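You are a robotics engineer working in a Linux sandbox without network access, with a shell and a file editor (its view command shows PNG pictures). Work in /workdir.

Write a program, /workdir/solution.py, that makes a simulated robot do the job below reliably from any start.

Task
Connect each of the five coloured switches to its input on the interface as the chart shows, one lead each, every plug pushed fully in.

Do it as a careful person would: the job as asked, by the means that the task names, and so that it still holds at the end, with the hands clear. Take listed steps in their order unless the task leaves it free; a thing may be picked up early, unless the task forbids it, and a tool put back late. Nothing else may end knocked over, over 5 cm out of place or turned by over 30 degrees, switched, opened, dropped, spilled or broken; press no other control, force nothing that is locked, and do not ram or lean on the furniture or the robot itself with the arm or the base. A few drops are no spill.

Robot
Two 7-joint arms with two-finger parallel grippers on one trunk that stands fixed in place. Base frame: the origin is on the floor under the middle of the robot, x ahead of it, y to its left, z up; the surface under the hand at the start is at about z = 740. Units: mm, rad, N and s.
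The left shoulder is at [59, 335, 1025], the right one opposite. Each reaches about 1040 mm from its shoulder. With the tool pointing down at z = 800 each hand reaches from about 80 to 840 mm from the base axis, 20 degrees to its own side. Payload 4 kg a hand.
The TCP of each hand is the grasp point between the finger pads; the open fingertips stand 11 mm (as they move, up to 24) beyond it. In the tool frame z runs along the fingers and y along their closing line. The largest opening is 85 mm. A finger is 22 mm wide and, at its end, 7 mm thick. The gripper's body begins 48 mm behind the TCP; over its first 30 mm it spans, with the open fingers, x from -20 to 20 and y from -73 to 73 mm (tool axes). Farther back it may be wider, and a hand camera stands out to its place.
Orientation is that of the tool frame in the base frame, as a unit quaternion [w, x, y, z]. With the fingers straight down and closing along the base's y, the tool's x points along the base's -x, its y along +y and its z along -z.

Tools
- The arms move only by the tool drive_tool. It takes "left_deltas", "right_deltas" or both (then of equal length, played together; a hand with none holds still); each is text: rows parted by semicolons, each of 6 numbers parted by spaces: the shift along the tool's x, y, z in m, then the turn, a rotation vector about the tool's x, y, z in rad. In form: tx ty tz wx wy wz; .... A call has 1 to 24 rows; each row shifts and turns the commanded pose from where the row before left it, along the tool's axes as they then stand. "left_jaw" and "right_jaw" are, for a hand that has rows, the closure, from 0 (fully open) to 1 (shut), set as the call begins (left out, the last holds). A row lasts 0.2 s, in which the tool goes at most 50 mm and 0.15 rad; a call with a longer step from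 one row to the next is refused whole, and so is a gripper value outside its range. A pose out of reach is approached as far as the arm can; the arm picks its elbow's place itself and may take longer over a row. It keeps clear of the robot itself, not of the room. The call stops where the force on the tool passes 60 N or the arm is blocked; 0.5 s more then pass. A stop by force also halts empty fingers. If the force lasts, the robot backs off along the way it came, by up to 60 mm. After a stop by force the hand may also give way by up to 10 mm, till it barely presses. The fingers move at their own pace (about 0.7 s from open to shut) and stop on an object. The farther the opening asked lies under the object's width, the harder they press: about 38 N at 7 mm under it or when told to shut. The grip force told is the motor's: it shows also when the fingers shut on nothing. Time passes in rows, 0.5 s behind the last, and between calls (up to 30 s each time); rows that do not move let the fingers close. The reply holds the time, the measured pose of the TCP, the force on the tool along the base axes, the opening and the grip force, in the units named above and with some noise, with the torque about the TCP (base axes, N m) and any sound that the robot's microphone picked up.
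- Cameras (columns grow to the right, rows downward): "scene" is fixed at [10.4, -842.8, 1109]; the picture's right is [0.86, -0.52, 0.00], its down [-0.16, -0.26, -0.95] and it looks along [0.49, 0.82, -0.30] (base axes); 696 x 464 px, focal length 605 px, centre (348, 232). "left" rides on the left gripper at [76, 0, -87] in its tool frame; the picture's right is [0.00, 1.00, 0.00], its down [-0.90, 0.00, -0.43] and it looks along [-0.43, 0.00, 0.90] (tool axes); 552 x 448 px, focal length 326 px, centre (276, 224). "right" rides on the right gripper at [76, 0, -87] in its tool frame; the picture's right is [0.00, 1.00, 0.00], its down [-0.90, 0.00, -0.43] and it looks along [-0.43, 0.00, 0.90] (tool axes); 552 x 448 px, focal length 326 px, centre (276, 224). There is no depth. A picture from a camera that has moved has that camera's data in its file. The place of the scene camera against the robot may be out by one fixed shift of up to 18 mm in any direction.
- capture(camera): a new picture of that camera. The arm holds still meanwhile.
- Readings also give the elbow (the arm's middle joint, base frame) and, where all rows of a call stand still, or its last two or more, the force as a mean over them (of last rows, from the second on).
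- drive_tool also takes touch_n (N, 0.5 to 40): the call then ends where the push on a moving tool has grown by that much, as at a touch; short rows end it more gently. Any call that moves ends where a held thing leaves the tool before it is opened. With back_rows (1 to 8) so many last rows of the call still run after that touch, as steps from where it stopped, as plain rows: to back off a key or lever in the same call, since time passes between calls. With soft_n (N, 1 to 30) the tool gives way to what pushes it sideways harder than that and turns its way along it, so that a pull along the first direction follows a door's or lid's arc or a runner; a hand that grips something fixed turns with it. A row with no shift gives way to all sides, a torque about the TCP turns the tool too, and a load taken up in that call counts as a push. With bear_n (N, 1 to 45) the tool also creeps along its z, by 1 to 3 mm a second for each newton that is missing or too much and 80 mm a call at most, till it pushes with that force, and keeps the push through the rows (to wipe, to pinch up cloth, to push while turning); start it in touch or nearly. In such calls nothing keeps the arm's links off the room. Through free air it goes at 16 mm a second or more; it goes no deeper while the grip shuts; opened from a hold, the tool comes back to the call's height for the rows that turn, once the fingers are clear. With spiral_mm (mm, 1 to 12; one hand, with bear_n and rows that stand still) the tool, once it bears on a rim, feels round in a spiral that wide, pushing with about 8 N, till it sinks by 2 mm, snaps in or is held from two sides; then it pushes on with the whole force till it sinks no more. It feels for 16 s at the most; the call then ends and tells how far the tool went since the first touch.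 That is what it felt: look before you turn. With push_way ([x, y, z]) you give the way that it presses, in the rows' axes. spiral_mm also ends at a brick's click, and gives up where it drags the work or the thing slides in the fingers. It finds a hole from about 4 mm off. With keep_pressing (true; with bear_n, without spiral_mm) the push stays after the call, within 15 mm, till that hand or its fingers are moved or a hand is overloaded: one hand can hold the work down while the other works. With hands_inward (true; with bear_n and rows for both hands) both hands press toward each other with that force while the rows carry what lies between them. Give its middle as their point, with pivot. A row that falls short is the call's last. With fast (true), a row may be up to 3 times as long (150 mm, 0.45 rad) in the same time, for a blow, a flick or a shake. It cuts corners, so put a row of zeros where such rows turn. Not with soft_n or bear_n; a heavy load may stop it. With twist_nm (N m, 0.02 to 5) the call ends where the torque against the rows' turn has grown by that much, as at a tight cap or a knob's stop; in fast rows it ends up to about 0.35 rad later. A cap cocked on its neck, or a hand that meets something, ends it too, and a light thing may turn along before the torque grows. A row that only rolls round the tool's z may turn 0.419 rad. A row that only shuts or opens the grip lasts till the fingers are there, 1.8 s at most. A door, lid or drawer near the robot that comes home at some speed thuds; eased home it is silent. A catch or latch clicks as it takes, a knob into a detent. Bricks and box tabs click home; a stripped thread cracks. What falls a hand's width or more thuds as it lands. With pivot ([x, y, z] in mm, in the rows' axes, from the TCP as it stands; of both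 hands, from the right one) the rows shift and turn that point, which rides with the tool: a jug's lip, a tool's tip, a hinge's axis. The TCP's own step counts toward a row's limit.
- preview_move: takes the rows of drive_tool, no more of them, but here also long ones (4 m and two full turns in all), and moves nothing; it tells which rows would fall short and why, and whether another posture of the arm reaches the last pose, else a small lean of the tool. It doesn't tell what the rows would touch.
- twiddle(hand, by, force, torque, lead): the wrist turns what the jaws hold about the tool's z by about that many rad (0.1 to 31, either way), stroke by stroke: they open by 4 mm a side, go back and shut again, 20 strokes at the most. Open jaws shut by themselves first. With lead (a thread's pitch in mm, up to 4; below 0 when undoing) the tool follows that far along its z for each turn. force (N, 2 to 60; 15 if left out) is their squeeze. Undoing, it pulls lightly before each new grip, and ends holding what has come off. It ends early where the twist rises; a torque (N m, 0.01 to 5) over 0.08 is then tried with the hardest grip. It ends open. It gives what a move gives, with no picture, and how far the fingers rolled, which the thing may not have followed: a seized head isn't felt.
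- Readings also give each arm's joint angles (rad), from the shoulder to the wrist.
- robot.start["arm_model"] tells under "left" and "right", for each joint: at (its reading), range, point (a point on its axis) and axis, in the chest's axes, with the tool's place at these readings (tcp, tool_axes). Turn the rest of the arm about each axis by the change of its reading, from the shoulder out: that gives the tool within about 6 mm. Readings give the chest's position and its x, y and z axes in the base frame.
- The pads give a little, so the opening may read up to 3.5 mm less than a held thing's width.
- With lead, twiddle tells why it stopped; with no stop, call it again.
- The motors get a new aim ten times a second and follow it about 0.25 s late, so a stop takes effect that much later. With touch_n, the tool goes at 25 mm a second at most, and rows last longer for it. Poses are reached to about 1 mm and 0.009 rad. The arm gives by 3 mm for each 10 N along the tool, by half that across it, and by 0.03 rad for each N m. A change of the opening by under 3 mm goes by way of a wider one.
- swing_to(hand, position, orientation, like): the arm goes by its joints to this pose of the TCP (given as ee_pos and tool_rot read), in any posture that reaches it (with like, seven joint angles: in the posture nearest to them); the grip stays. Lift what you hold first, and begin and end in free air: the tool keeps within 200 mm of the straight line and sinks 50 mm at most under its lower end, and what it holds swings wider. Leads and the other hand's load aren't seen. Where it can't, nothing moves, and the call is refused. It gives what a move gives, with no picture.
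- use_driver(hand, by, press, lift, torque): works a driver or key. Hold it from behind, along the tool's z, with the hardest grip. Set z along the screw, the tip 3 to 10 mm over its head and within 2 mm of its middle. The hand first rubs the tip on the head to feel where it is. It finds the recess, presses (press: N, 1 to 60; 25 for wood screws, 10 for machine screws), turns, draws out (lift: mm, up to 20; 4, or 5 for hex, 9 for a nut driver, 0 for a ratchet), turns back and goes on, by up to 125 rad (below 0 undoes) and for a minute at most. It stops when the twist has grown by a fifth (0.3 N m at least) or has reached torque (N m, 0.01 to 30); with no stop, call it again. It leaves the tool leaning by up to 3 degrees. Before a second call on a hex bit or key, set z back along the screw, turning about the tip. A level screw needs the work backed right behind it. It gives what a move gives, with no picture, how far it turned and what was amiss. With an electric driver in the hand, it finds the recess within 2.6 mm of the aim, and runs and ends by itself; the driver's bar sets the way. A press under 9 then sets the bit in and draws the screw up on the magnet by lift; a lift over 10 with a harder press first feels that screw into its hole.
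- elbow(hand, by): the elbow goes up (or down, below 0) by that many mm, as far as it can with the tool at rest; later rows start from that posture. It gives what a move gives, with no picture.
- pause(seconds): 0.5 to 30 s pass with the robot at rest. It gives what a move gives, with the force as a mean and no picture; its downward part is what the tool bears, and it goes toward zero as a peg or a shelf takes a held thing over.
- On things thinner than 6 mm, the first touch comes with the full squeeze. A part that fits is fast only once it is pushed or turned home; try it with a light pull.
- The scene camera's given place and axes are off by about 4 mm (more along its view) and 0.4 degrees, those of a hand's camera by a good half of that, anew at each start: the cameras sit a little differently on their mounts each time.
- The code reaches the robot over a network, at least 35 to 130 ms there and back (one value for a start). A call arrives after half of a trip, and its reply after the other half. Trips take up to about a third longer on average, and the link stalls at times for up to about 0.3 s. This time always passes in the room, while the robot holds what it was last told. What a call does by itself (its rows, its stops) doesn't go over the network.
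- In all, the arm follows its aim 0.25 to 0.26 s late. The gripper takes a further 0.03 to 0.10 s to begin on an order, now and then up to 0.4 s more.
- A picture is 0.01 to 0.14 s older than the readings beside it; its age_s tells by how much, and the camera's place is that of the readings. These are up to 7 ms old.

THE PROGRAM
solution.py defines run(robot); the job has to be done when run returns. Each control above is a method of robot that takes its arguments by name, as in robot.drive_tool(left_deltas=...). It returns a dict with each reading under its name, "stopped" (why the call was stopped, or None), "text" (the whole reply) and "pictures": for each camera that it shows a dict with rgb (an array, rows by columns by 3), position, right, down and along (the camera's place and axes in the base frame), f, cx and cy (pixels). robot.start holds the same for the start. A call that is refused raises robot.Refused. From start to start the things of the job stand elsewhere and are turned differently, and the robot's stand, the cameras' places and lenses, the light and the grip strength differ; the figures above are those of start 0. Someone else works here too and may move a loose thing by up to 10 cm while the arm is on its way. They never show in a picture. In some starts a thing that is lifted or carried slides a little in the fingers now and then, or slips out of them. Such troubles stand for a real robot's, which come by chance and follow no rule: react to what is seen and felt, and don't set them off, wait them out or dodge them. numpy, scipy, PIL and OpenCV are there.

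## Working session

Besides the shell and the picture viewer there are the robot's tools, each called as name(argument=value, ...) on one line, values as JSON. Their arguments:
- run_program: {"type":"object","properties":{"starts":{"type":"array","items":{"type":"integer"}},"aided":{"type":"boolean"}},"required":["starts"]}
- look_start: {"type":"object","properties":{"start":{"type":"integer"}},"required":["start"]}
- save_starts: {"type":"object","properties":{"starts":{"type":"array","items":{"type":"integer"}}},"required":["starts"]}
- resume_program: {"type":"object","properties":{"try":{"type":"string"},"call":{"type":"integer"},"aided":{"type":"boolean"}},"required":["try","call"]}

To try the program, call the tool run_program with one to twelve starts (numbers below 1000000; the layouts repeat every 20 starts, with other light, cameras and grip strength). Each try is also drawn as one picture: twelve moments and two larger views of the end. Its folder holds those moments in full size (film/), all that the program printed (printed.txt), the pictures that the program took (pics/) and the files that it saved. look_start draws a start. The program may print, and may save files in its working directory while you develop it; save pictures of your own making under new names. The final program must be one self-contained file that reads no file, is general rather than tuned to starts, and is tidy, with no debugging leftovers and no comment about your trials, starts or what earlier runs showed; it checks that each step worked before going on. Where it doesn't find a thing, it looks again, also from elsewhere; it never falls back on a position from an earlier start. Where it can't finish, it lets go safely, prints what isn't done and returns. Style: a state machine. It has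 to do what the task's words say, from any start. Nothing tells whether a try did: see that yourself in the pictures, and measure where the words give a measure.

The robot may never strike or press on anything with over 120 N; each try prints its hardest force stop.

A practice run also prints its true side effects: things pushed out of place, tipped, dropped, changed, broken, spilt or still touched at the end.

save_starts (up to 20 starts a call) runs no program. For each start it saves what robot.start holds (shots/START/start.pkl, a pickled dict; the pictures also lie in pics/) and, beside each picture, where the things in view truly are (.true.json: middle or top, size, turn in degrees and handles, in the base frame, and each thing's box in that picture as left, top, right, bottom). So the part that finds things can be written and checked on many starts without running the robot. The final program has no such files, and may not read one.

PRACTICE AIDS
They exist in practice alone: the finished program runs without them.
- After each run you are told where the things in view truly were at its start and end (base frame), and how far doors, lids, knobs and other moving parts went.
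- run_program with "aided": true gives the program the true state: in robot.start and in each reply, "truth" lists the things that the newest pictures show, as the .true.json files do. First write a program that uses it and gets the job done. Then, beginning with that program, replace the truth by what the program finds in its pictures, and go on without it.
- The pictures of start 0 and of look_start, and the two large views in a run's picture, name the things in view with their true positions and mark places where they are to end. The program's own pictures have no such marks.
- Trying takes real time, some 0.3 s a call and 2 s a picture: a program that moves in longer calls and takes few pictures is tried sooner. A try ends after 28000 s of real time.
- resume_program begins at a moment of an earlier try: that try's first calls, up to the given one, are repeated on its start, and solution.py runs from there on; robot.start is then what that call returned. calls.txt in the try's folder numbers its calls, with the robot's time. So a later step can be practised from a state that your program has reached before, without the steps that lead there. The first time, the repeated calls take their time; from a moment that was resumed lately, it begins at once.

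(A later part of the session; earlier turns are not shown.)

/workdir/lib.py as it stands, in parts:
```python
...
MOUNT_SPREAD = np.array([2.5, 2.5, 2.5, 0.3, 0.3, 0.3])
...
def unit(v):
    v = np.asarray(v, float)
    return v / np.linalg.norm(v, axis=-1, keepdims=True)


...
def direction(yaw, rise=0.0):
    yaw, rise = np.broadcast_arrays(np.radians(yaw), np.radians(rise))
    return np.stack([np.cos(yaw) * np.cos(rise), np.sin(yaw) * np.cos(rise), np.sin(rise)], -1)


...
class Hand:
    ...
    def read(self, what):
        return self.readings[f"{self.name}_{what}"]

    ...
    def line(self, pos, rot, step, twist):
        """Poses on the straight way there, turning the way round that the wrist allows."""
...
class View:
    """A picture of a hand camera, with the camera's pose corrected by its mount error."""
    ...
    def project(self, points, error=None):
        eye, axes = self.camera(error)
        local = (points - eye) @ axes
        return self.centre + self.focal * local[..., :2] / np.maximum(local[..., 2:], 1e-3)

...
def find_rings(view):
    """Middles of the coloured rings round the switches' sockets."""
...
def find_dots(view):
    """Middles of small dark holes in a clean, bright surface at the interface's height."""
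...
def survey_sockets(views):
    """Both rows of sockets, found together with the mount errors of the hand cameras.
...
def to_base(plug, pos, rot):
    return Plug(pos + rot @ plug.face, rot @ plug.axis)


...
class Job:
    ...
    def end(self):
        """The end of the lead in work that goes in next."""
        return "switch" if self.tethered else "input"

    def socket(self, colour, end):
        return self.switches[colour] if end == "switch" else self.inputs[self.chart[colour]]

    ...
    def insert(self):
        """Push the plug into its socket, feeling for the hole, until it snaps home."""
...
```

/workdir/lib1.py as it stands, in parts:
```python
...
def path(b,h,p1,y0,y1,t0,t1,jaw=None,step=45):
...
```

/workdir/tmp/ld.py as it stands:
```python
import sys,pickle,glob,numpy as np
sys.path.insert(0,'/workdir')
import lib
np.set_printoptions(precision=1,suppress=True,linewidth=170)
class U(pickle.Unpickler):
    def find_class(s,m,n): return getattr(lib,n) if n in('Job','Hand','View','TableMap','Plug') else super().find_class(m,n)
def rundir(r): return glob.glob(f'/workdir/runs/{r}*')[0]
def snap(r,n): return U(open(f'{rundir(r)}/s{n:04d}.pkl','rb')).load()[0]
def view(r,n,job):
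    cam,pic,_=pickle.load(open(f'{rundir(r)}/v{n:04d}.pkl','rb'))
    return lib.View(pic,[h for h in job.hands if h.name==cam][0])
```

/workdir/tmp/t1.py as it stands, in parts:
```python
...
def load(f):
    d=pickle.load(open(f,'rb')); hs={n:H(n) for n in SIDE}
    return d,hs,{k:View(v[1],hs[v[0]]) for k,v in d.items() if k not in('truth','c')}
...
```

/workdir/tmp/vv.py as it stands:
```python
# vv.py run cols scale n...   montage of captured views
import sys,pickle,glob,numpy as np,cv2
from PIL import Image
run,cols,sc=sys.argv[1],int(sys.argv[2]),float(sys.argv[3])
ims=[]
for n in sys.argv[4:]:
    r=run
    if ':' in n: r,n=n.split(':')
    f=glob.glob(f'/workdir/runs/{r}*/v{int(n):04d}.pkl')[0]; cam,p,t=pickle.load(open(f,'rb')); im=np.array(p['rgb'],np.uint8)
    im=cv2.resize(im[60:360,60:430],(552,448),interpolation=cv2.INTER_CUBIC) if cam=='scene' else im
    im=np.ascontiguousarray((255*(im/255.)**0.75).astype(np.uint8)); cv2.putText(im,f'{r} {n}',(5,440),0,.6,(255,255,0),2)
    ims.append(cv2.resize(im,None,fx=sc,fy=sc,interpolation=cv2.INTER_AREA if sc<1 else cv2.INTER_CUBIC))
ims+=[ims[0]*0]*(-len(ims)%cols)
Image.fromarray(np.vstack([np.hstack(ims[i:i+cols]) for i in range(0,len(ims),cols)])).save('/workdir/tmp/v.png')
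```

```bash
cd /workdir && cat > tmp/t6.py <<'E'
import sys; sys.path.insert(0,'/workdir/tmp')
from ld import *
from lib import *
r=sys.argv[1]; x0,yc=float(sys.argv[2]),float(sys.argv[3])
j=snap(r,19)
ns=sorted(int(f[-8:-4]) for f in glob.glob(rundir(r)+'/v*.pkl'))[1:7]
for h in j.hands: h.mount_error=np.zeros(6)
views=[view(r,n,j) for n in ns]
T=np.array([[x0-84,yc+d,765] for d in(170,85,0,-85,-170)]+[[x0-178,yc+d,775] for d in(80,40,0,-40,-80)])
for n,v in zip(ns,views):
    pts=find_rings(v)+find_dots(v)
    out=[]
    for p in pts:
        k=np.linalg.norm(T-p,axis=1).argmin()
        if np.linalg.norm(T[k]-p)<10: out.append((k,(v.project(p)-v.project(T[k])).round(1).tolist()))
    print(n,v.hand.name,round(v.focal,1),v.centre,sorted(out))
E
python tmp/t6.py 015_start37 592 -120; echo; python tmp/t6.py 015_start22 592 -20;  python tmp/vv.py 015_start37 3 1.0 5 7 9 12 14 16
```

```text
5 right 326.0 [275.5 223.5] [(np.int64(0), [-3.3, 3.6]), (np.int64(1), [-0.9, 3.6]), (np.int64(2), [1.6, 3.5]), (np.int64(3), [4.4, 3.5]), (np.int64(4), [7.0, 3.5]), (np.int64(5), [-1.8, 8.3]), (np.int64(6), [0.1, 8.3]), (np.int64(7), [2.1, 8.3]), (np.int64(8), [4.1, 8.3]), (np.int64(9), [6.2, 8.4])]
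7 right 326.0 [275.5 223.5] [(np.int64(1), [-0.3, 8.3]), (np.int64(2), [-0.3, 5.5]), (np.int64(5), [3.0, 8.5]), (np.int64(6), [3.0, 7.1]), (np.int64(7), [3.1, 5.7]), (np.int64(8), [3.0, 4.3]), (np.int64(9), [3.0, 3.0])]
9 right 326.0 [275.5 223.5] [(np.int64(0), [7.5, 8.5]), (np.int64(1), [4.0, 8.4]), (np.int64(2), [0.4, 8.4]), (np.int64(3), [-3.5, 8.3]), (np.int64(4), [-7.1, 8.3]), (np.int64(5), [3.8, 4.5]), (np.int64(9), [-3.1, 4.3])]
12 left 326.0 [275.5 223.5] [(np.int64(0), [6.0, -1.8]), (np.int64(1), [4.0, -1.4]), (np.int64(2), [2.4, -1.2]), (np.int64(3), [1.6, -1.0]), (np.int64(4), [0.9, -0.7]), (np.int64(5), [4.7, -4.0]), (np.int64(6), [3.5, -3.6]), (np.int64(7), [2.4, -3.3]), (np.int64(8), [1.5, -3.1]), (np.int64(9), [0.7, -2.7])]
14 left 326.0 [275.5 223.5] [(np.int64(1), [2.1, 0.5]), (np.int64(2), [1.9, -0.7]), (np.int64(3), [1.8, -1.4]), (np.int64(5), [3.7, 0.3]), (np.int64(6), [3.6, -0.5]), (np.int64(7), [3.3, -1.1]), (np.int64(8), [3.2, -1.7]), (np.int64(9), [3.1, -2.4])]
16 left 326.0 [275.5 223.5] [(np.int64(0), [-0.2, -0.6]), (np.int64(1), [0.6, -1.2]), (np.int64(2), [2.0, -1.8]), (np.int64(3), [3.5, -2.3]), (np.int64(4), [5.7, -2.8]), (np.int64(5), [0.8, 0.1]), (np.int64(8), [3.3, -0.4]), (np.int64(9), [3.8, -0.4])]

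5 right 326.0 [275.5 223.5] [(np.int64(0), [1.9, -3.4]), (np.int64(1), [0.9, -3.1]), (np.int64(2), [-0.1, -2.8]), (np.int64(3), [-1.0, -2.5]), (np.int64(4), [-2.1, -2.1]), (np.int64(5), [1.2, -5.3]), (np.int64(6), [0.5, -5.1]), (np.int64(7), [-0.3, -4.9]), (np.int64(8), [-1.0, -4.8]), (np.int64(9), [-1.8, -4.7])]
7 right 326.0 [275.5 223.5] [(np.int64(1), [0.1, -2.9]), (np.int64(2), [0.4, -2.0]), (np.int64(3), [0.7, -1.3]), (np.int64(5), [-0.9, -3.1]), (np.int64(6), [-0.9, -2.6]), (np.int64(7), [-0.8, -2.2]), (np.int64(8), [-0.9, -1.7]), (np.int64(9), [-1.0, -0.9])]
9 right 326.0 [275.5 223.5] [(np.int64(0), [-2.7, -2.7]), (np.int64(1), [-1.4, -3.0]), (np.int64(2), [-0.1, -3.3]), (np.int64(3), [0.9, -3.5]), (np.int64(4), [2.2, -3.8]), (np.int64(5), [-1.3, -1.7]), (np.int64(6), [-0.9, -2.1]), (np.int64(8), [0.8, -2.3]), (np.int64(9), [1.4, -2.2])]
12 left 326.0 [275.5 223.5] [(np.int64(0), [-2.7, 1.0]), (np.int64(1), [-1.9, 1.7]), (np.int64(2), [-1.0, 2.3]), (np.int64(3), [0.3, 3.0]), (np.int64(4), [1.5, 3.7]), (np.int64(5), [-3.6, 3.6]), (np.int64(6), [-2.8, 4.0]), (np.int64(7), [-1.9, 4.4]), (np.int64(8), [-1.0, 4.8]), (np.int64(9), [-0.2, 5.2])]
14 left 326.0 [275.5 223.5] [(np.int64(2), [0.7, 3.3]), (np.int64(3), [0.2, 4.9]), (np.int64(6), [-0.0, 2.0]), (np.int64(7), [-0.7, 2.6]), (np.int64(8), [-1.0, 3.3]), (np.int64(9), [-1.4, 4.0])]
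16 left 326.0 [275.5 223.5] [(np.int64(0), [3.5, 6.7]), (np.int64(1), [1.6, 5.8]), (np.int64(2), [-0.1, 5.0]), (np.int64(3), [-1.9, 4.1]), (np.int64(4), [-3.1, 3.3]), (np.int64(5), [2.0, 3.8]), (np.int64(6), [1.0, 3.3]), (np.int64(9), [-0.7, 2.5])]
```

View /workdir/tmp/v.png

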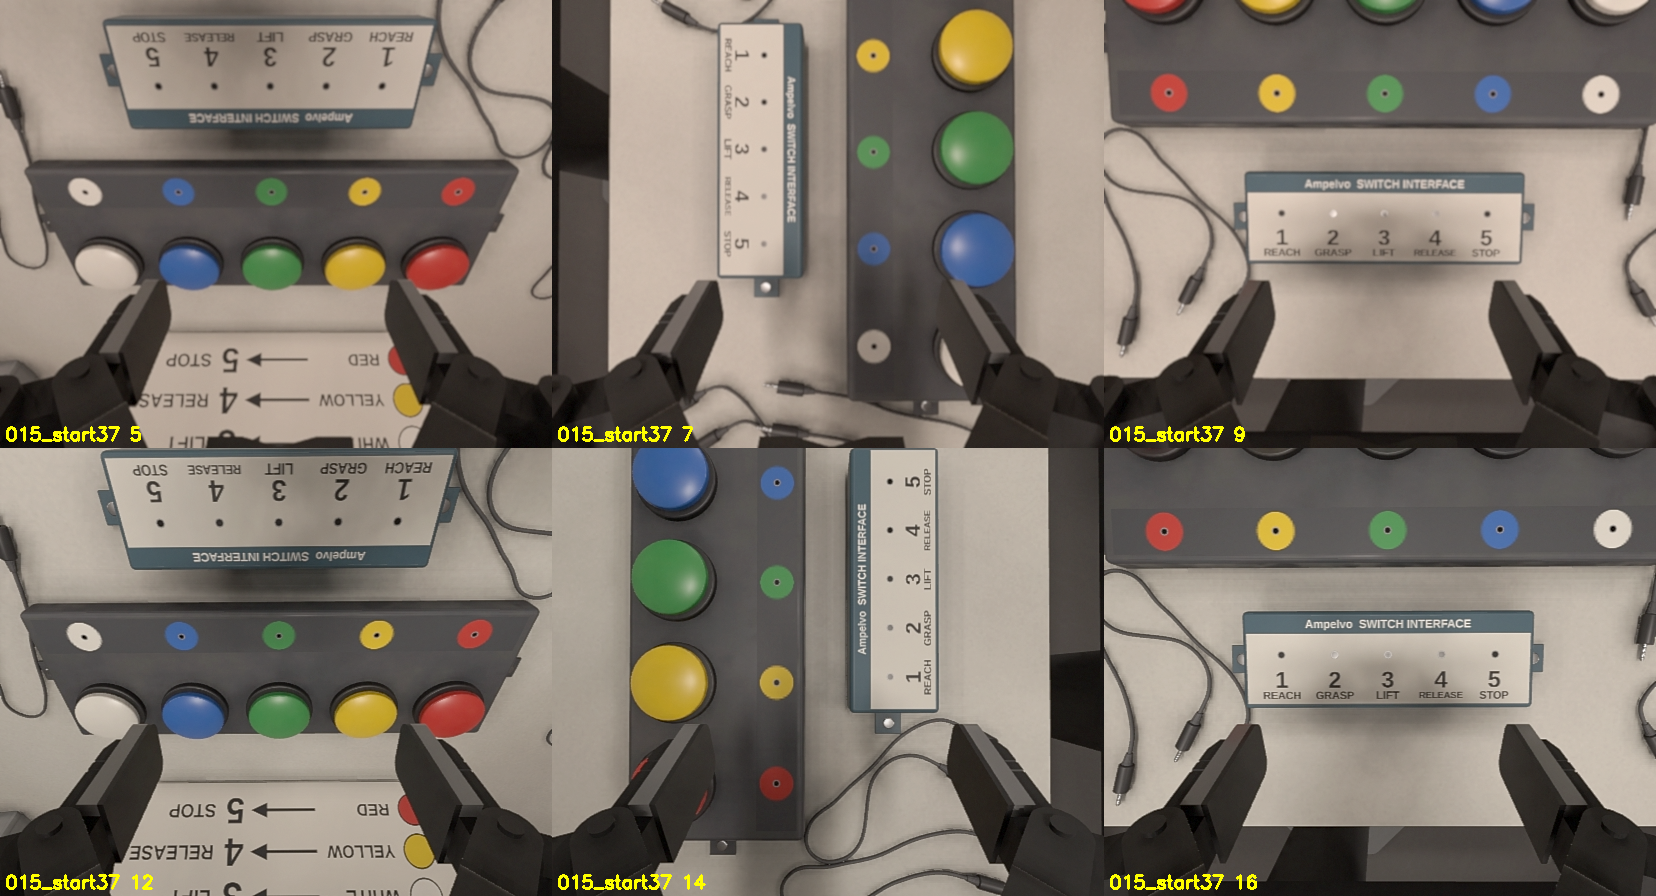

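```bash
cd /workdir && cat > tmp/obs.py <<'E'
import sys; sys.path.insert(0,'/workdir/tmp')
from ld import *
from lib import *
import json,os,re
class H:
    def __init__(s,n): s.name=n; s.mount_error=np.zeros(6)
def layout(start):
    for cam in('scene','left','right'):
        d=json.load(open(f'/workdir/shots/{start%20}/pics/000_{cam}.true.json'))
        for t in (d if isinstance(d,list) else d.get('things',d)):
            if 'access switch' in t['name']:
                return t['centre'][0], t['centre'][1]-{'red':170,'yellow':85,'green':0,'blue':-85,'white':-170}[t['name'].split()[0]]
def truth(start):
    x0,yc=layout(start)
    return np.array([[x0-84,yc+d,765] for d in(170,85,0,-85,-170)]+[[x0-178,yc+d,775] for d in(80,40,0,-40,-80)],float)
def survey_views(d):
    ns=sorted(int(f[-8:-4]) for f in glob.glob(d+'/v*.pkl'))[1:7]
    hs={n:H(n) for n in('left','right')}; out=[]
    for n in ns:
        cam,pic,_=pickle.load(open(f'{d}/v{n:04d}.pkl','rb')); out.append(View(pic,hs[cam]))
    return out
if __name__=='__main__':
    data={}
    for d in sorted(glob.glob('/workdir/runs/*')):
        if not os.path.exists(d+'/v0016.pkl') or not os.path.exists(d+'/v0005.pkl'): continue
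        start=int(d.split('start')[1]); T=truth(start); obs=[]
        if start in data: continue
        for v in survey_views(d):
            for p in find_rings(v)+find_dots(v):
                k=np.linalg.norm(T-p,axis=1).argmin()
                if np.linalg.norm(T[k]-p)<10: obs.append((v.hand.name,v.told_eye,v.told_axes,v.focal,k,v.project(p)))
        data[start]=(T,obs,d)
    pickle.dump(data,open('/workdir/tmp/obs.pkl','wb')); print(list(data))
E
python tmp/obs.py; cat > tmp/t7.py <<'E'
import pickle,numpy as np
from scipy.optimize import least_squares
from scipy.spatial.transform import Rotation as R
np.set_printoptions(precision=2,suppress=True,linewidth=170)
data=pickle.load(open('/workdir/tmp/obs.pkl','rb'))
def proj(e,eye,ax,f,P):
    l=(P-eye-ax@e[:3])@(ax@R.from_rotvec(np.radians(e[3:6])).as_matrix()); n=l[:2]/l[2]
    return np.array([275.5,223.5])+e[8:10]+f*(1+e[6]/100)*n*(1+e[7]/100*(n@n))
for s,(T,obs,d) in data.items():
  for h in('left','right'):
    o=[x for x in obs if x[0]==h]; line=f'{s:3d} {h:5s} f{o[0][3]:.0f} n{len(o)}'
    for m in(6,7,8,10):
        F=lambda e: np.concatenate([proj(np.r_[e,np.zeros(10-m)],eye,ax,f,T[k])-px for _,eye,ax,f,k,px in o])
        r=least_squares(F,np.zeros(m),loss='soft_l1',f_scale=0.3); line+=f' {np.sqrt(np.mean(r.fun**2)):.2f}'
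        if m==8: keep=r.x
    print(line,keep,r.x[8:])
E
python tmp/t7.py
```

```text
[0, 21, 39, 22, 37]
  0 left  f326 n27 0.31 0.31 0.31 0.27 [ 1.71 -0.58  1.49  0.16 -0.03 -0.23 -0.33 -0.11] [-2.46 -2.95]
  0 right f326 n26 0.19 0.19 0.19 0.18 [-1.08  0.37  4.12  0.04 -0.1  -0.05 -0.14 -0.12] [ 0.84 -1.25]
 21 left  f326 n26 0.20 0.20 0.20 0.20 [ 0.52  1.17  2.87  0.34  0.26 -0.03 -0.25  0.05] [-0.23 -1.51]
 21 right f326 n26 0.37 0.37 0.35 0.31 [-1.56  4.78  0.72  0.31 -0.08 -0.02 -0.3   0.59] [ 2.96 -1.07]
 39 left  f326 n25 0.31 0.31 0.31 0.28 [ 0.77  1.54 -2.09 -0.03  0.04 -0.11 -0.35 -0.05] [ 1.53 -2.52]
 39 right f326 n25 0.56 0.54 0.53 0.52 [ 1.11  2.82  1.55  0.28 -0.09 -0.03 -1.43 -0.6 ] [-0.55 -0.58]
 22 left  f326 n24 0.62 0.62 0.63 0.62 [ 1.03 -3.21  1.3  -0.28 -0.25  0.34 -1.62 -1.02] [ 1.17 -2.  ]
 22 right f326 n27 0.47 0.44 0.44 0.42 [ 0.09  3.07  7.4   0.39 -0.02  0.12 -1.44 -0.29] [-0.42 -2.14]
 37 left  f326 n26 0.45 0.43 0.42 0.41 [-0.57  1.47  8.61  0.33 -0.33  0.13 -1.65 -0.45] [ 1.81 -1.18]
 37 right f326 n24 0.50 0.51 0.50 0.51 [-1.87 -3.5  -1.95 -0.16  0.17  0.08 -2.07 -1.08] [ 1.67 -3.98]
```

```bash
cd /workdir && cat > tmp/t8.py <<'E'
exec(open('/workdir/tmp/t7.py').read().split('for s,')[0])
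np.set_printoptions(precision=1,suppress=True,linewidth=200)
for s in (37,22):
  T,obs,d=data[s]
  for h in('left','right'):
    o=[x for x in obs if x[0]==h]
    F=lambda e: np.concatenate([proj(np.r_[e,np.zeros(4)],eye,ax,f,T[k])-px for _,eye,ax,f,k,px in o])
    r=least_squares(F,np.zeros(6)); res=r.fun.reshape(-1,2); print(s,h,r.x.round(2).tolist())
    for eye in dict.fromkeys(tuple(x[1]) for x in o):
        idx=sorted((x[4],i) for i,x in enumerate(o) if tuple(x[1])==eye)
        # per-view pose
        oo=[o[i] for _,i in idx]
        G=lambda e: np.concatenate([proj(np.r_[e,np.zeros(4)],eye,ax,f,T[k])-px for _,eye,ax,f,k,px in oo])
        rr=least_squares(G,r.x)
        print('   ',' '.join(f'{k}:{res[i][0]:.1f},{res[i][1]:.1f}' for k,i in idx),'| own',rr.x.round(2).tolist(),round(float(np.sqrt(np.mean(rr.fun**2))),2))
E
python tmp/t8.py; sed -n 1,20p runs/015_start37/log.txt | cut -c1-120; python - <<'E'
import pickle
for n in (5,7,9,12,14,16):
    c,p,_=pickle.load(open(f'/workdir/runs/015_start37/v{n:04d}.pkl','rb')); print({k:v for k,v in p.items() if k!='rgb'})
E
```

```text
37 left [-0.47, 2.16, 4.07, 0.44, -0.34, 0.12]
    0:-0.3,0.8 1:-0.1,0.7 2:-0.0,0.8 3:-0.3,0.8 4:-0.4,0.8 5:-0.4,0.5 6:-0.2,0.5 7:-0.1,0.4 8:0.0,0.5 9:0.1,0.4 | own [-0.11, 0.11, 3.63, -0.11, -0.44, 0.1] 0.04
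    1:-0.3,-0.3 2:-0.3,-0.3 3:-0.2,-0.3 5:-0.3,-0.5 6:-0.2,-0.4 7:-0.2,-0.4 8:-0.2,-0.3 9:-0.3,-0.1 | own [-0.18, 0.92, 3.81, 0.25, -0.44, 0.13] 0.05
    0:0.5,-0.5 1:0.4,-0.5 2:0.3,-0.4 3:0.6,-0.4 4:0.5,-0.4 5:0.3,-0.5 8:0.2,-0.4 9:0.7,-0.5 | own [-0.38, 0.84, 3.62, 0.21, -0.3, 0.15] 0.08
37 right [-1.37, -1.86, -8.03, 0.17, 0.08, 0.04]
    0:-0.9,0.3 1:-0.5,0.4 2:-0.4,0.4 3:-0.6,0.5 4:-0.7,0.5 5:-0.7,0.5 6:-0.5,0.5 7:-0.4,0.5 8:-0.4,0.5 9:-0.4,0.4 | own [-0.94, -2.33, -8.01, 0.01, -0.09, -0.01] 0.03
    1:-0.0,0.0 2:0.0,-0.2 5:0.1,0.1 6:0.1,-0.0 7:0.1,-0.1 8:0.1,-0.1 9:0.2,-0.2 | own [-1.48, -2.51, -7.89, 0.08, 0.12, 0.0] 0.03
    0:0.6,-0.6 1:0.7,-0.6 2:0.6,-0.5 3:0.9,-0.5 4:0.7,-0.5 5:0.7,-0.6 9:0.9,-0.5 | own [-0.59, -2.57, -8.24, 0.1, 0.04, 0.04] 0.05
22 left [1.25, -1.29, -3.34, 0.12, -0.25, 0.33]
    0:0.8,0.3 1:0.8,0.2 2:0.9,0.1 3:0.8,0.1 4:1.1,-0.1 5:0.9,0.2 6:0.8,0.2 7:0.8,0.2 8:0.9,0.3 9:1.0,0.3 | own [1.15, -1.06, -3.18, 0.14, -0.11, 0.39] 0.04
    2:-0.4,0.3 3:-0.4,0.1 6:-0.9,0.4 7:-0.5,0.4 8:-0.4,0.3 9:-0.4,0.3 | own [-0.08, 0.52, -2.6, 0.45, -0.1, 0.42] 0.07
    0:-0.7,-0.5 1:-0.9,-0.5 2:-0.9,-0.5 3:-0.6,-0.5 4:-0.5,-0.5 5:-0.7,-0.5 6:-0.5,-0.3 9:-0.9,-0.4 | own [0.38, -0.16, -2.87, 0.45, -0.2, 0.35] 0.08
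22 right [-0.0, 3.53, 3.48, 0.44, -0.0, 0.14]
    0:0.2,1.0 1:0.2,1.0 2:0.1,0.9 3:-0.1,0.9 4:-0.1,0.8 5:-0.1,0.7 6:-0.1,0.6 7:-0.0,0.6 8:0.0,0.7 9:0.2,0.7 | own [-0.21, 2.04, 2.96, -0.02, 0.03, 0.17] 0.04
    1:-0.1,-0.3 2:0.0,-0.7 3:0.1,-0.3 5:0.0,-0.1 6:0.0,-0.3 7:-0.0,-0.4 8:0.1,-0.4 9:0.3,-0.6 | own [-0.73, 2.5, 3.49, 0.32, 0.17, 0.09] 0.09
    0:-0.0,-0.5 1:-0.1,-0.5 2:-0.2,-0.5 3:-0.0,-0.5 4:-0.2,-0.5 5:-0.2,-0.6 6:0.2,-0.4 8:-0.1,-0.4 9:0.0,-0.6 | own [0.04, 2.99, 3.43, 0.41, -0.02, 0.13] 0.09
== survey @0 real 0 None None held None spot None
  [1] t2 l [ 433.   422.7 1060.2] F [ 0.2 -0.2 -0.8] gap 85.1 0 q [-0.4  0.2 -0.2  1.6  0.   1.4  2.3]   
  [2] t3 r [ 436.3   -2.4 1088. ] F [-0.2  0.3 -0.1] gap 85.0 0 q [ 0.3  0.5 -0.9  1.2  0.5  1.5  2. ]   
  [3] capture right
  [4] t5 r [ 451.8 -115.   946. ] F [ 0.5 -0.1  0.1] gap 85.0 0 q [-0.1  0.5 -0.9  1.8  0.6  1.   2. ]   
  [5] capture right
  [6] t8 r [ 468.3 -219.   931.2] F [-0.4  0.  -0.4] gap 85.0 0 q [-0.6  0.5 -0.8  1.8 -0.1  0.9  1.5]   
  [7] capture right
  [8] t11 r [ 382.7 -117.5  913. ] F [-0.8  0.4  0. ] gap 85.0 0 q [ 1.3  0.2  0.7  2.2  0.2  0.5 -0.9]   
  [9] capture right
  [10] t15 r [ 421.8 -514.6 1040.5] F [ 0.7 -1.1  0.8] gap 85.0 0 q [-0.9  0.3 -0.6  1.6  0.2  1.3  1.9]   
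  [11] t17 l [ 452.5 -121.3  943.4] F [ 0.   0.  -0.3] gap 85.1 0 q [ 0.7  0.7 -0.5  1.2  0.6  1.2  1.9]   
  [12] capture left
  [13] t20 l [463.4 -11.5 932.1] F [ 0.   0.2 -0.2] gap 85.1 0 q [ 0.1  0.6 -0.5  1.7 -0.2  0.7  1.2]   
  [14] capture left
  [15] t23 l [ 380.5 -115.6  914. ] F [-0.1 -0.5 -0.1] gap 85.1 0 q [ 1.7  0.7  1.   1.6 -0.4  0.9 -0.7]   
  [16] capture left
  [17] t26 l [ 418.7  286.  1038.5] F [-0.5  0.2 -0.1] gap 85.1 0 q [ 0.   0.1 -0.1  1.7  0.   1.3  1.4]   
== read_plan @17 real 42 None None held None spot None
  [18] t32 l [ 571.6  -12.2 1087.1] F [ 0.  -0.7 -0.2] gap 85.1 0 q [ 0.6  0.4 -0.4  1.4  0.8  1.   1.9]   
{'position': array([ 361. , -114.7, 1016.2]), 'right': array([4.e-04, 1.e+00, 6.e-04]), 'down': array([ 8.036e-01, -7.000e-04,  5.952e-01]), 'along': array([ 5.952e-01,  2.000e-04, -8.036e-01]), 'f': 326.0, 'cx': 276.0, 'cy': 224.0, 'age_s': 0.053}
{'position': array([ 467.9, -189. , 1042.1]), 'right': array([ 1.0e+00, -6.0e-04,  3.7e-03]), 'down': array([-6.000e-04, -9.999e-01, -1.100e-02]), 'along': array([ 0.0037,  0.011 , -0.9999]), 'f': 326.0, 'cx': 276.0, 'cy': 224.0, 'age_s': 0.052}
{'position': array([ 422. , -117.2, 1020.6]), 'right': array([ 0.0045, -1.    , -0.0015]), 'down': array([-0.997 , -0.0046,  0.0775]), 'along': array([-0.0775,  0.0011, -0.997 ]), 'f': 326.0, 'cx': 276.0, 'cy': 224.0, 'age_s': 0.021}
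{'position': array([ 361.4, -121.4, 1014.6]), 'right': array([0.0019, 1.    , 0.005 ]), 'down': array([ 0.8034, -0.0046,  0.5953]), 'along': array([ 0.5954,  0.0029, -0.8034]), 'f': 326.0, 'cx': 276.0, 'cy': 224.0, 'age_s': 0.034}
{'position': array([ 463.9,  -41. , 1044. ]), 'right': array([-1.    , -0.0031,  0.0054]), 'down': array([-0.0031,  0.9999, -0.0098]), 'along': array([-0.0054, -0.0098, -0.9999]), 'f': 326.0, 'cx': 276.0, 'cy': 224.0, 'age_s': 0.023}
{'position': array([ 419.4, -115.6, 1022.8]), 'right': array([-8.e-04, -1.e+00, -5.e-04]), 'down': array([-9.973e-01,  8.000e-04,  7.430e-02]), 'along': array([-7.430e-02,  6.000e-04, -9.973e-01]), 'f': 326.0, 'cx': 276.0, 'cy': 224.0, 'age_s': 0.027}
```

```bash
cd /workdir && cat > tmp/t9.py <<'E'
import sys; sys.path.insert(0,'/workdir/tmp')
from obs import *
import lib
data=pickle.load(open('/workdir/tmp/obs.pkl','rb'))
for s,(T,obs,d) in data.items():
    for spreadz,far in((2.5,0),(6,0),(6,1)):
        lib.MOUNT_SPREAD[2]=spreadz
        vs=survey_views(d)
        if far:
            cam,pic,_=pickle.load(open(f'{d}/v0003.pkl','rb')); vs.append(View(pic,vs[0].hand))
        sw,inp=survey_sockets(vs)
        P=np.array([sw[c] for c in('red','white')]+[inp[1],inp[5]])
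        print(s,spreadz,far,(P-T[[0,4,5,9]]).round(1).tolist(),[vs[k].hand.mount_error[2].round(1) for k in(0,3)])
E
python tmp/t9.py
```

```text
0 2.5 0 [[0.6, 1.6, -0.9], [0.7, -1.8, -0.9], [-0.3, 0.7, -0.5], [-0.3, -0.9, -0.5]] [np.float64(1.8), np.float64(-1.3)]
0 6 0 [[0.5, 1.5, -0.9], [0.7, -1.7, -0.9], [-0.3, 0.6, -0.5], [-0.2, -0.8, -0.5]] [np.float64(2.0), np.float64(-1.1)]
0 6 1 [[-0.2, 0.5, -0.9], [0.7, -0.5, -0.9], [-0.1, 0.0, -0.5], [0.3, -0.4, -0.5]] [np.float64(3.6), np.float64(0.6)]
21 2.5 0 [[0.5, 1.0, -1.0], [0.7, -0.7, -1.0], [0.1, 0.5, -1.0], [0.2, -0.4, -1.0]] [np.float64(-0.0), np.float64(1.7)]
21 6 0 [[0.3, 0.3, -1.0], [0.5, 0.0, -1.0], [0.3, 0.2, -1.0], [0.4, -0.0, -1.0]] [np.float64(1.1), np.float64(2.9)]
21 6 1 [[0.6, 0.2, -1.1], [0.2, -0.0, -1.1], [0.5, 0.2, -1.1], [0.3, 0.1, -1.1]] [np.float64(1.1), np.float64(3.0)]
39 2.5 0 [[-0.5, -0.2, -1.2], [0.2, 0.7, -1.2], [-0.2, -0.3, -0.7], [0.2, 0.3, -0.7]] [np.float64(-1.2), np.float64(-1.5)]
39 6 0 [[-0.1, 1.2, -1.2], [0.6, -0.8, -1.2], [-0.5, 0.4, -0.7], [-0.2, -0.4, -0.7]] [np.float64(-3.4), np.float64(-3.8)]
39 6 1 [[-0.8, 0.2, -1.5], [0.7, 0.3, -1.5], [-0.4, -0.2, -1.1], [0.3, -0.1, -1.1]] [np.float64(-1.9), np.float64(-1.8)]
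22 2.5 0 [[-0.6, -0.1, -0.6], [0.2, -0.5, -0.6], [-0.4, -0.5, -0.1], [-0.2, -0.5, -0.1]] [np.float64(3.1), np.float64(-3.1)]
22 6 0 [[-0.6, -0.1, -0.6], [0.2, -0.5, -0.6], [-0.4, -0.5, -0.1], [-0.2, -0.5, -0.1]] [np.float64(3.1), np.float64(-3.1)]
22 6 1 [[-0.5, -0.0, -0.6], [0.3, -0.7, -0.6], [-0.5, -0.4, -0.1], [-0.2, -0.6, -0.1]] [np.float64(2.9), np.float64(-3.3)]
37 2.5 0 [[-0.2, 2.6, -0.9], [1.1, -1.7, -0.9], [-1.1, 1.1, -0.6], [-0.5, -1.0, -0.6]] [np.float64(-10.8), np.float64(1.0)]
37 6 0 [[-0.2, 2.7, -0.9], [1.1, -1.8, -0.9], [-1.1, 1.1, -0.6], [-0.5, -1.0, -0.6]] [np.float64(-10.9), np.float64(0.8)]
37 6 1 [[-0.1, 1.4, -0.9], [0.3, -0.6, -0.9], [-0.6, 0.7, -0.6], [-0.3, -0.3, -0.6]] [np.float64(-8.9), np.float64(2.7)]
```

```bash
cd /workdir && cat > tmp/ov.py <<'E'
# ov.py run:snap:view ...  overlay of held plug (snapshot at insert) on the measure picture
import sys; sys.path.insert(0,'/workdir/tmp')
from ld import *
from lib import *
from PIL import Image
def draw(v,plug,S=5,W=45,H=55):
    c=v.project(plug.face); x0,y0=int(c[0]-W),max(int(c[1]-H),0)
    im=cv2.resize((255*(v.rgb[y0:y0+2*H,x0:x0+2*W]/255)**.7).astype(np.uint8),None,fx=S,fy=S,interpolation=cv2.INTER_CUBIC)
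    ac=unit(np.cross(plug.axis,v.eye-plug.face))
    P=lambda p:tuple(((v.project(p)-[x0,y0]+.5)*S).astype(int))
    for a,b in(((0,6),(-12,6)),((0,-6),(-12,-6)),((0,6),(0,-6)),((0,0),(14,0))):
        cv2.line(im,P(plug.face+a[0]*plug.axis+a[1]*ac),P(plug.face+b[0]*plug.axis+b[1]*ac),(255,0,0),1)
    return im
if __name__=='__main__':
    ims=[]
    for a in sys.argv[1:]:
        r,s,n=a.split(':'); j=snap(r,int(s)); v=view(r,int(n),j)
        im=draw(v,to_base(j.held,*j.taker.pose)); cv2.putText(im,a,(5,540),0,.6,(255,255,0),2); ims.append(im)
    ims+=[ims[0]*0]*(-len(ims)%4)
    Image.fromarray(np.vstack([np.hstack(ims[i:i+4]) for i in range(0,len(ims),4)])).save('/workdir/tmp/v.png')
E
grep -E "capture|== insert" runs/015_start37/log.txt | grep -B2 "insert @1[46]" | cut -c1-100
python tmp/ov.py 015_start22:75:74 015_start22:290:289 015_start37:149:146 015_start37:149:148 015_start37:163:160 015_start37:163:162 013:145:142 013:145:144
```

```text
  [146] capture left
  [148] capture left
== insert @149 real 567 blue switch held (array([ 1.1, -0. , 35.7]), np.float64(6.5)) spot [393.2 16
  [160] capture left
  [162] capture left
== insert @163 real 681 blue switch held (array([ 4.9,  0. , 34. ]), np.float64(8.4)) spot [393.2 16
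```

View /workdir/tmp/v.png

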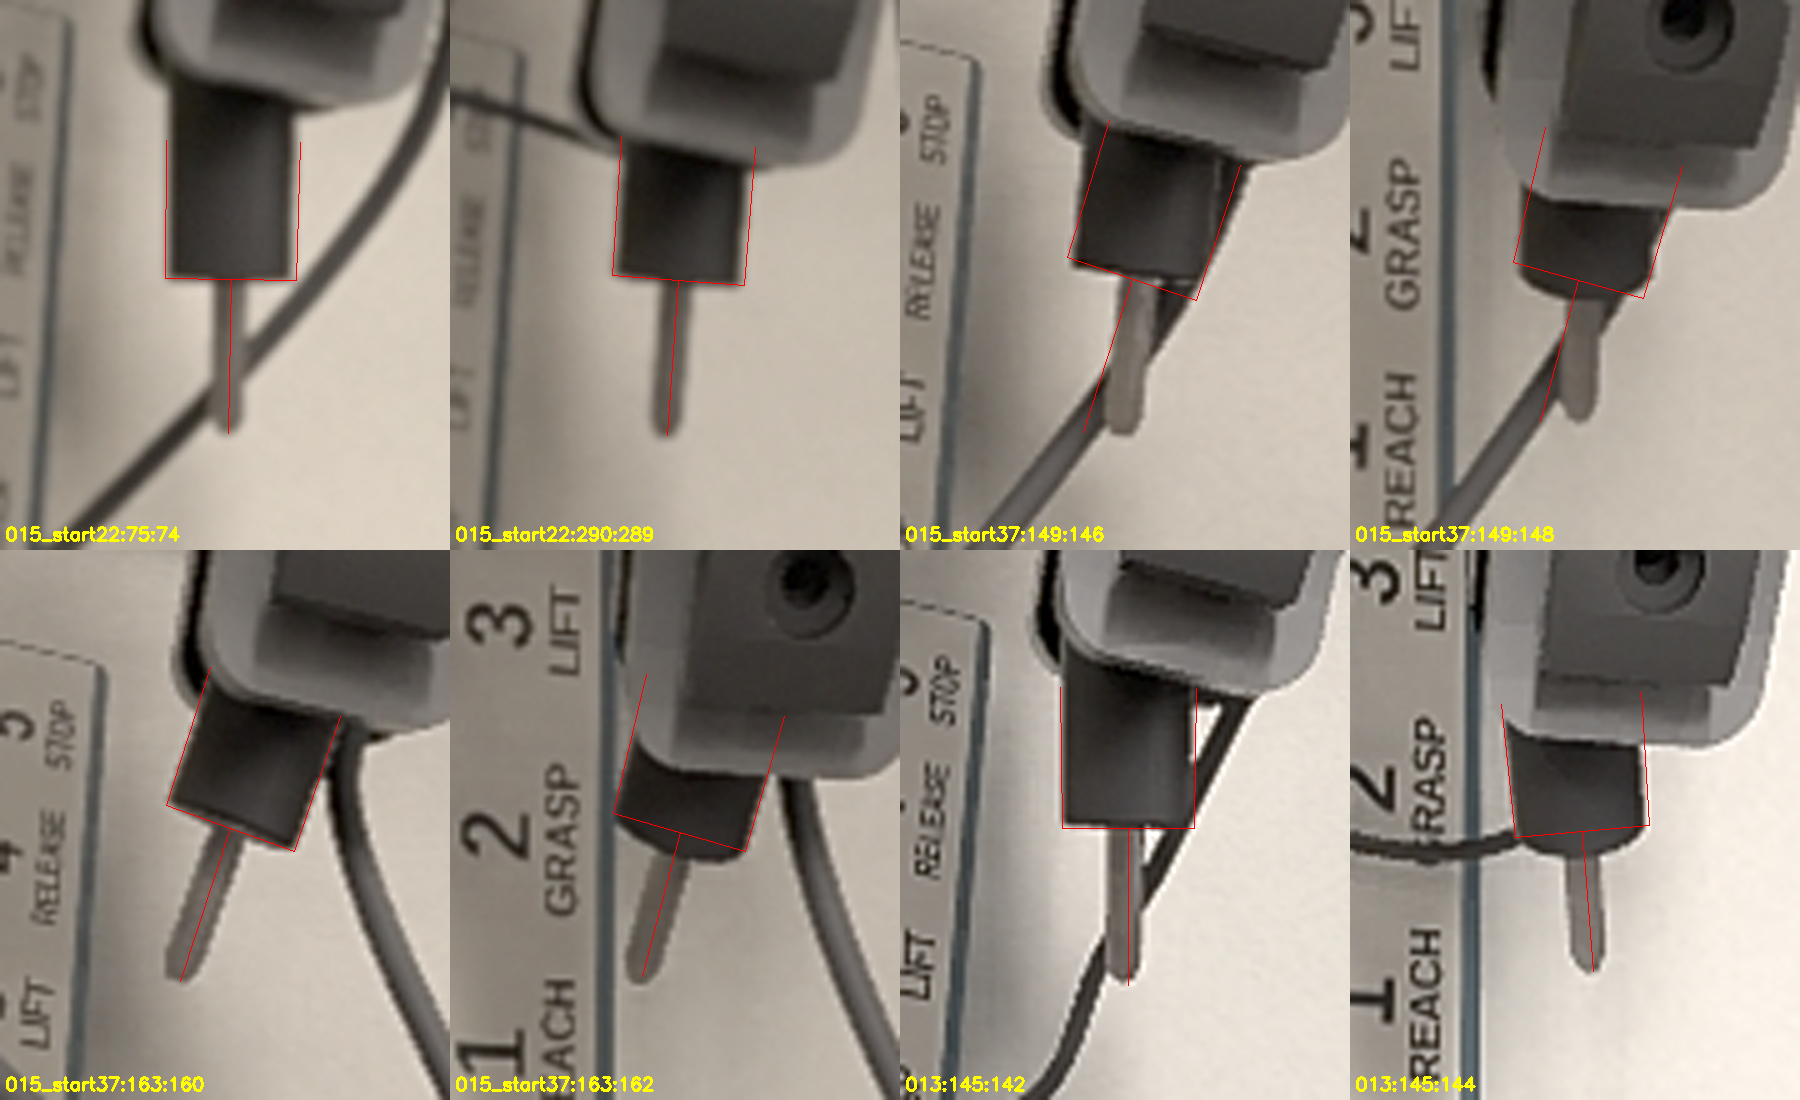

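```bash
cd /workdir && cat > tmp/zo.py <<'E'
# zo.py run:snap:view:colour:end[:halfwidth] ... zoom on a socket
import sys; sys.path.insert(0,'/workdir/tmp')
from ld import *
from lib import *
from PIL import Image
ims=[]
for a in sys.argv[1:]:
    r,s,n,col,end,*w=a.split(':'); j=snap(r,int(s)); v=view(r,int(n),j); W=int(w[0]) if w else 45
    c=v.project(j.socket(col,end)); S=450/(2*W)
    M=np.float32([[S,0,225-S*c[0]],[0,S,225-S*c[1]]])
    im=cv2.warpAffine((255*(v.rgb/255)**.6).astype(np.uint8),M,(450,450),flags=cv2.INTER_CUBIC)
    for p in v.project(j.socket(col,end)+6*direction(np.arange(0,360,30))): cv2.circle(im,tuple((M@[*p,1]).astype(int)),1,(255,0,255),-1)
    cv2.putText(im,a,(5,440),0,.55,(255,255,0),2); ims.append(im)
ims+=[ims[0]*0]*(-len(ims)%4)
Image.fromarray(np.vstack([np.hstack(ims[i:i+4]) for i in range(0,len(ims),4)])).save('/workdir/tmp/v.png')
E
python tmp/zo.py 015_start22:19:393:red:input 015_start22:19:404:red:input 015_start22:19:435:red:input 015_start22:19:446:red:input 015_start22:19:448:red:input 015_start22:19:446:green:input  015_start22:19:446:blue:switch 015_start22:19:446:green:switch
```

```text
(no output)
```

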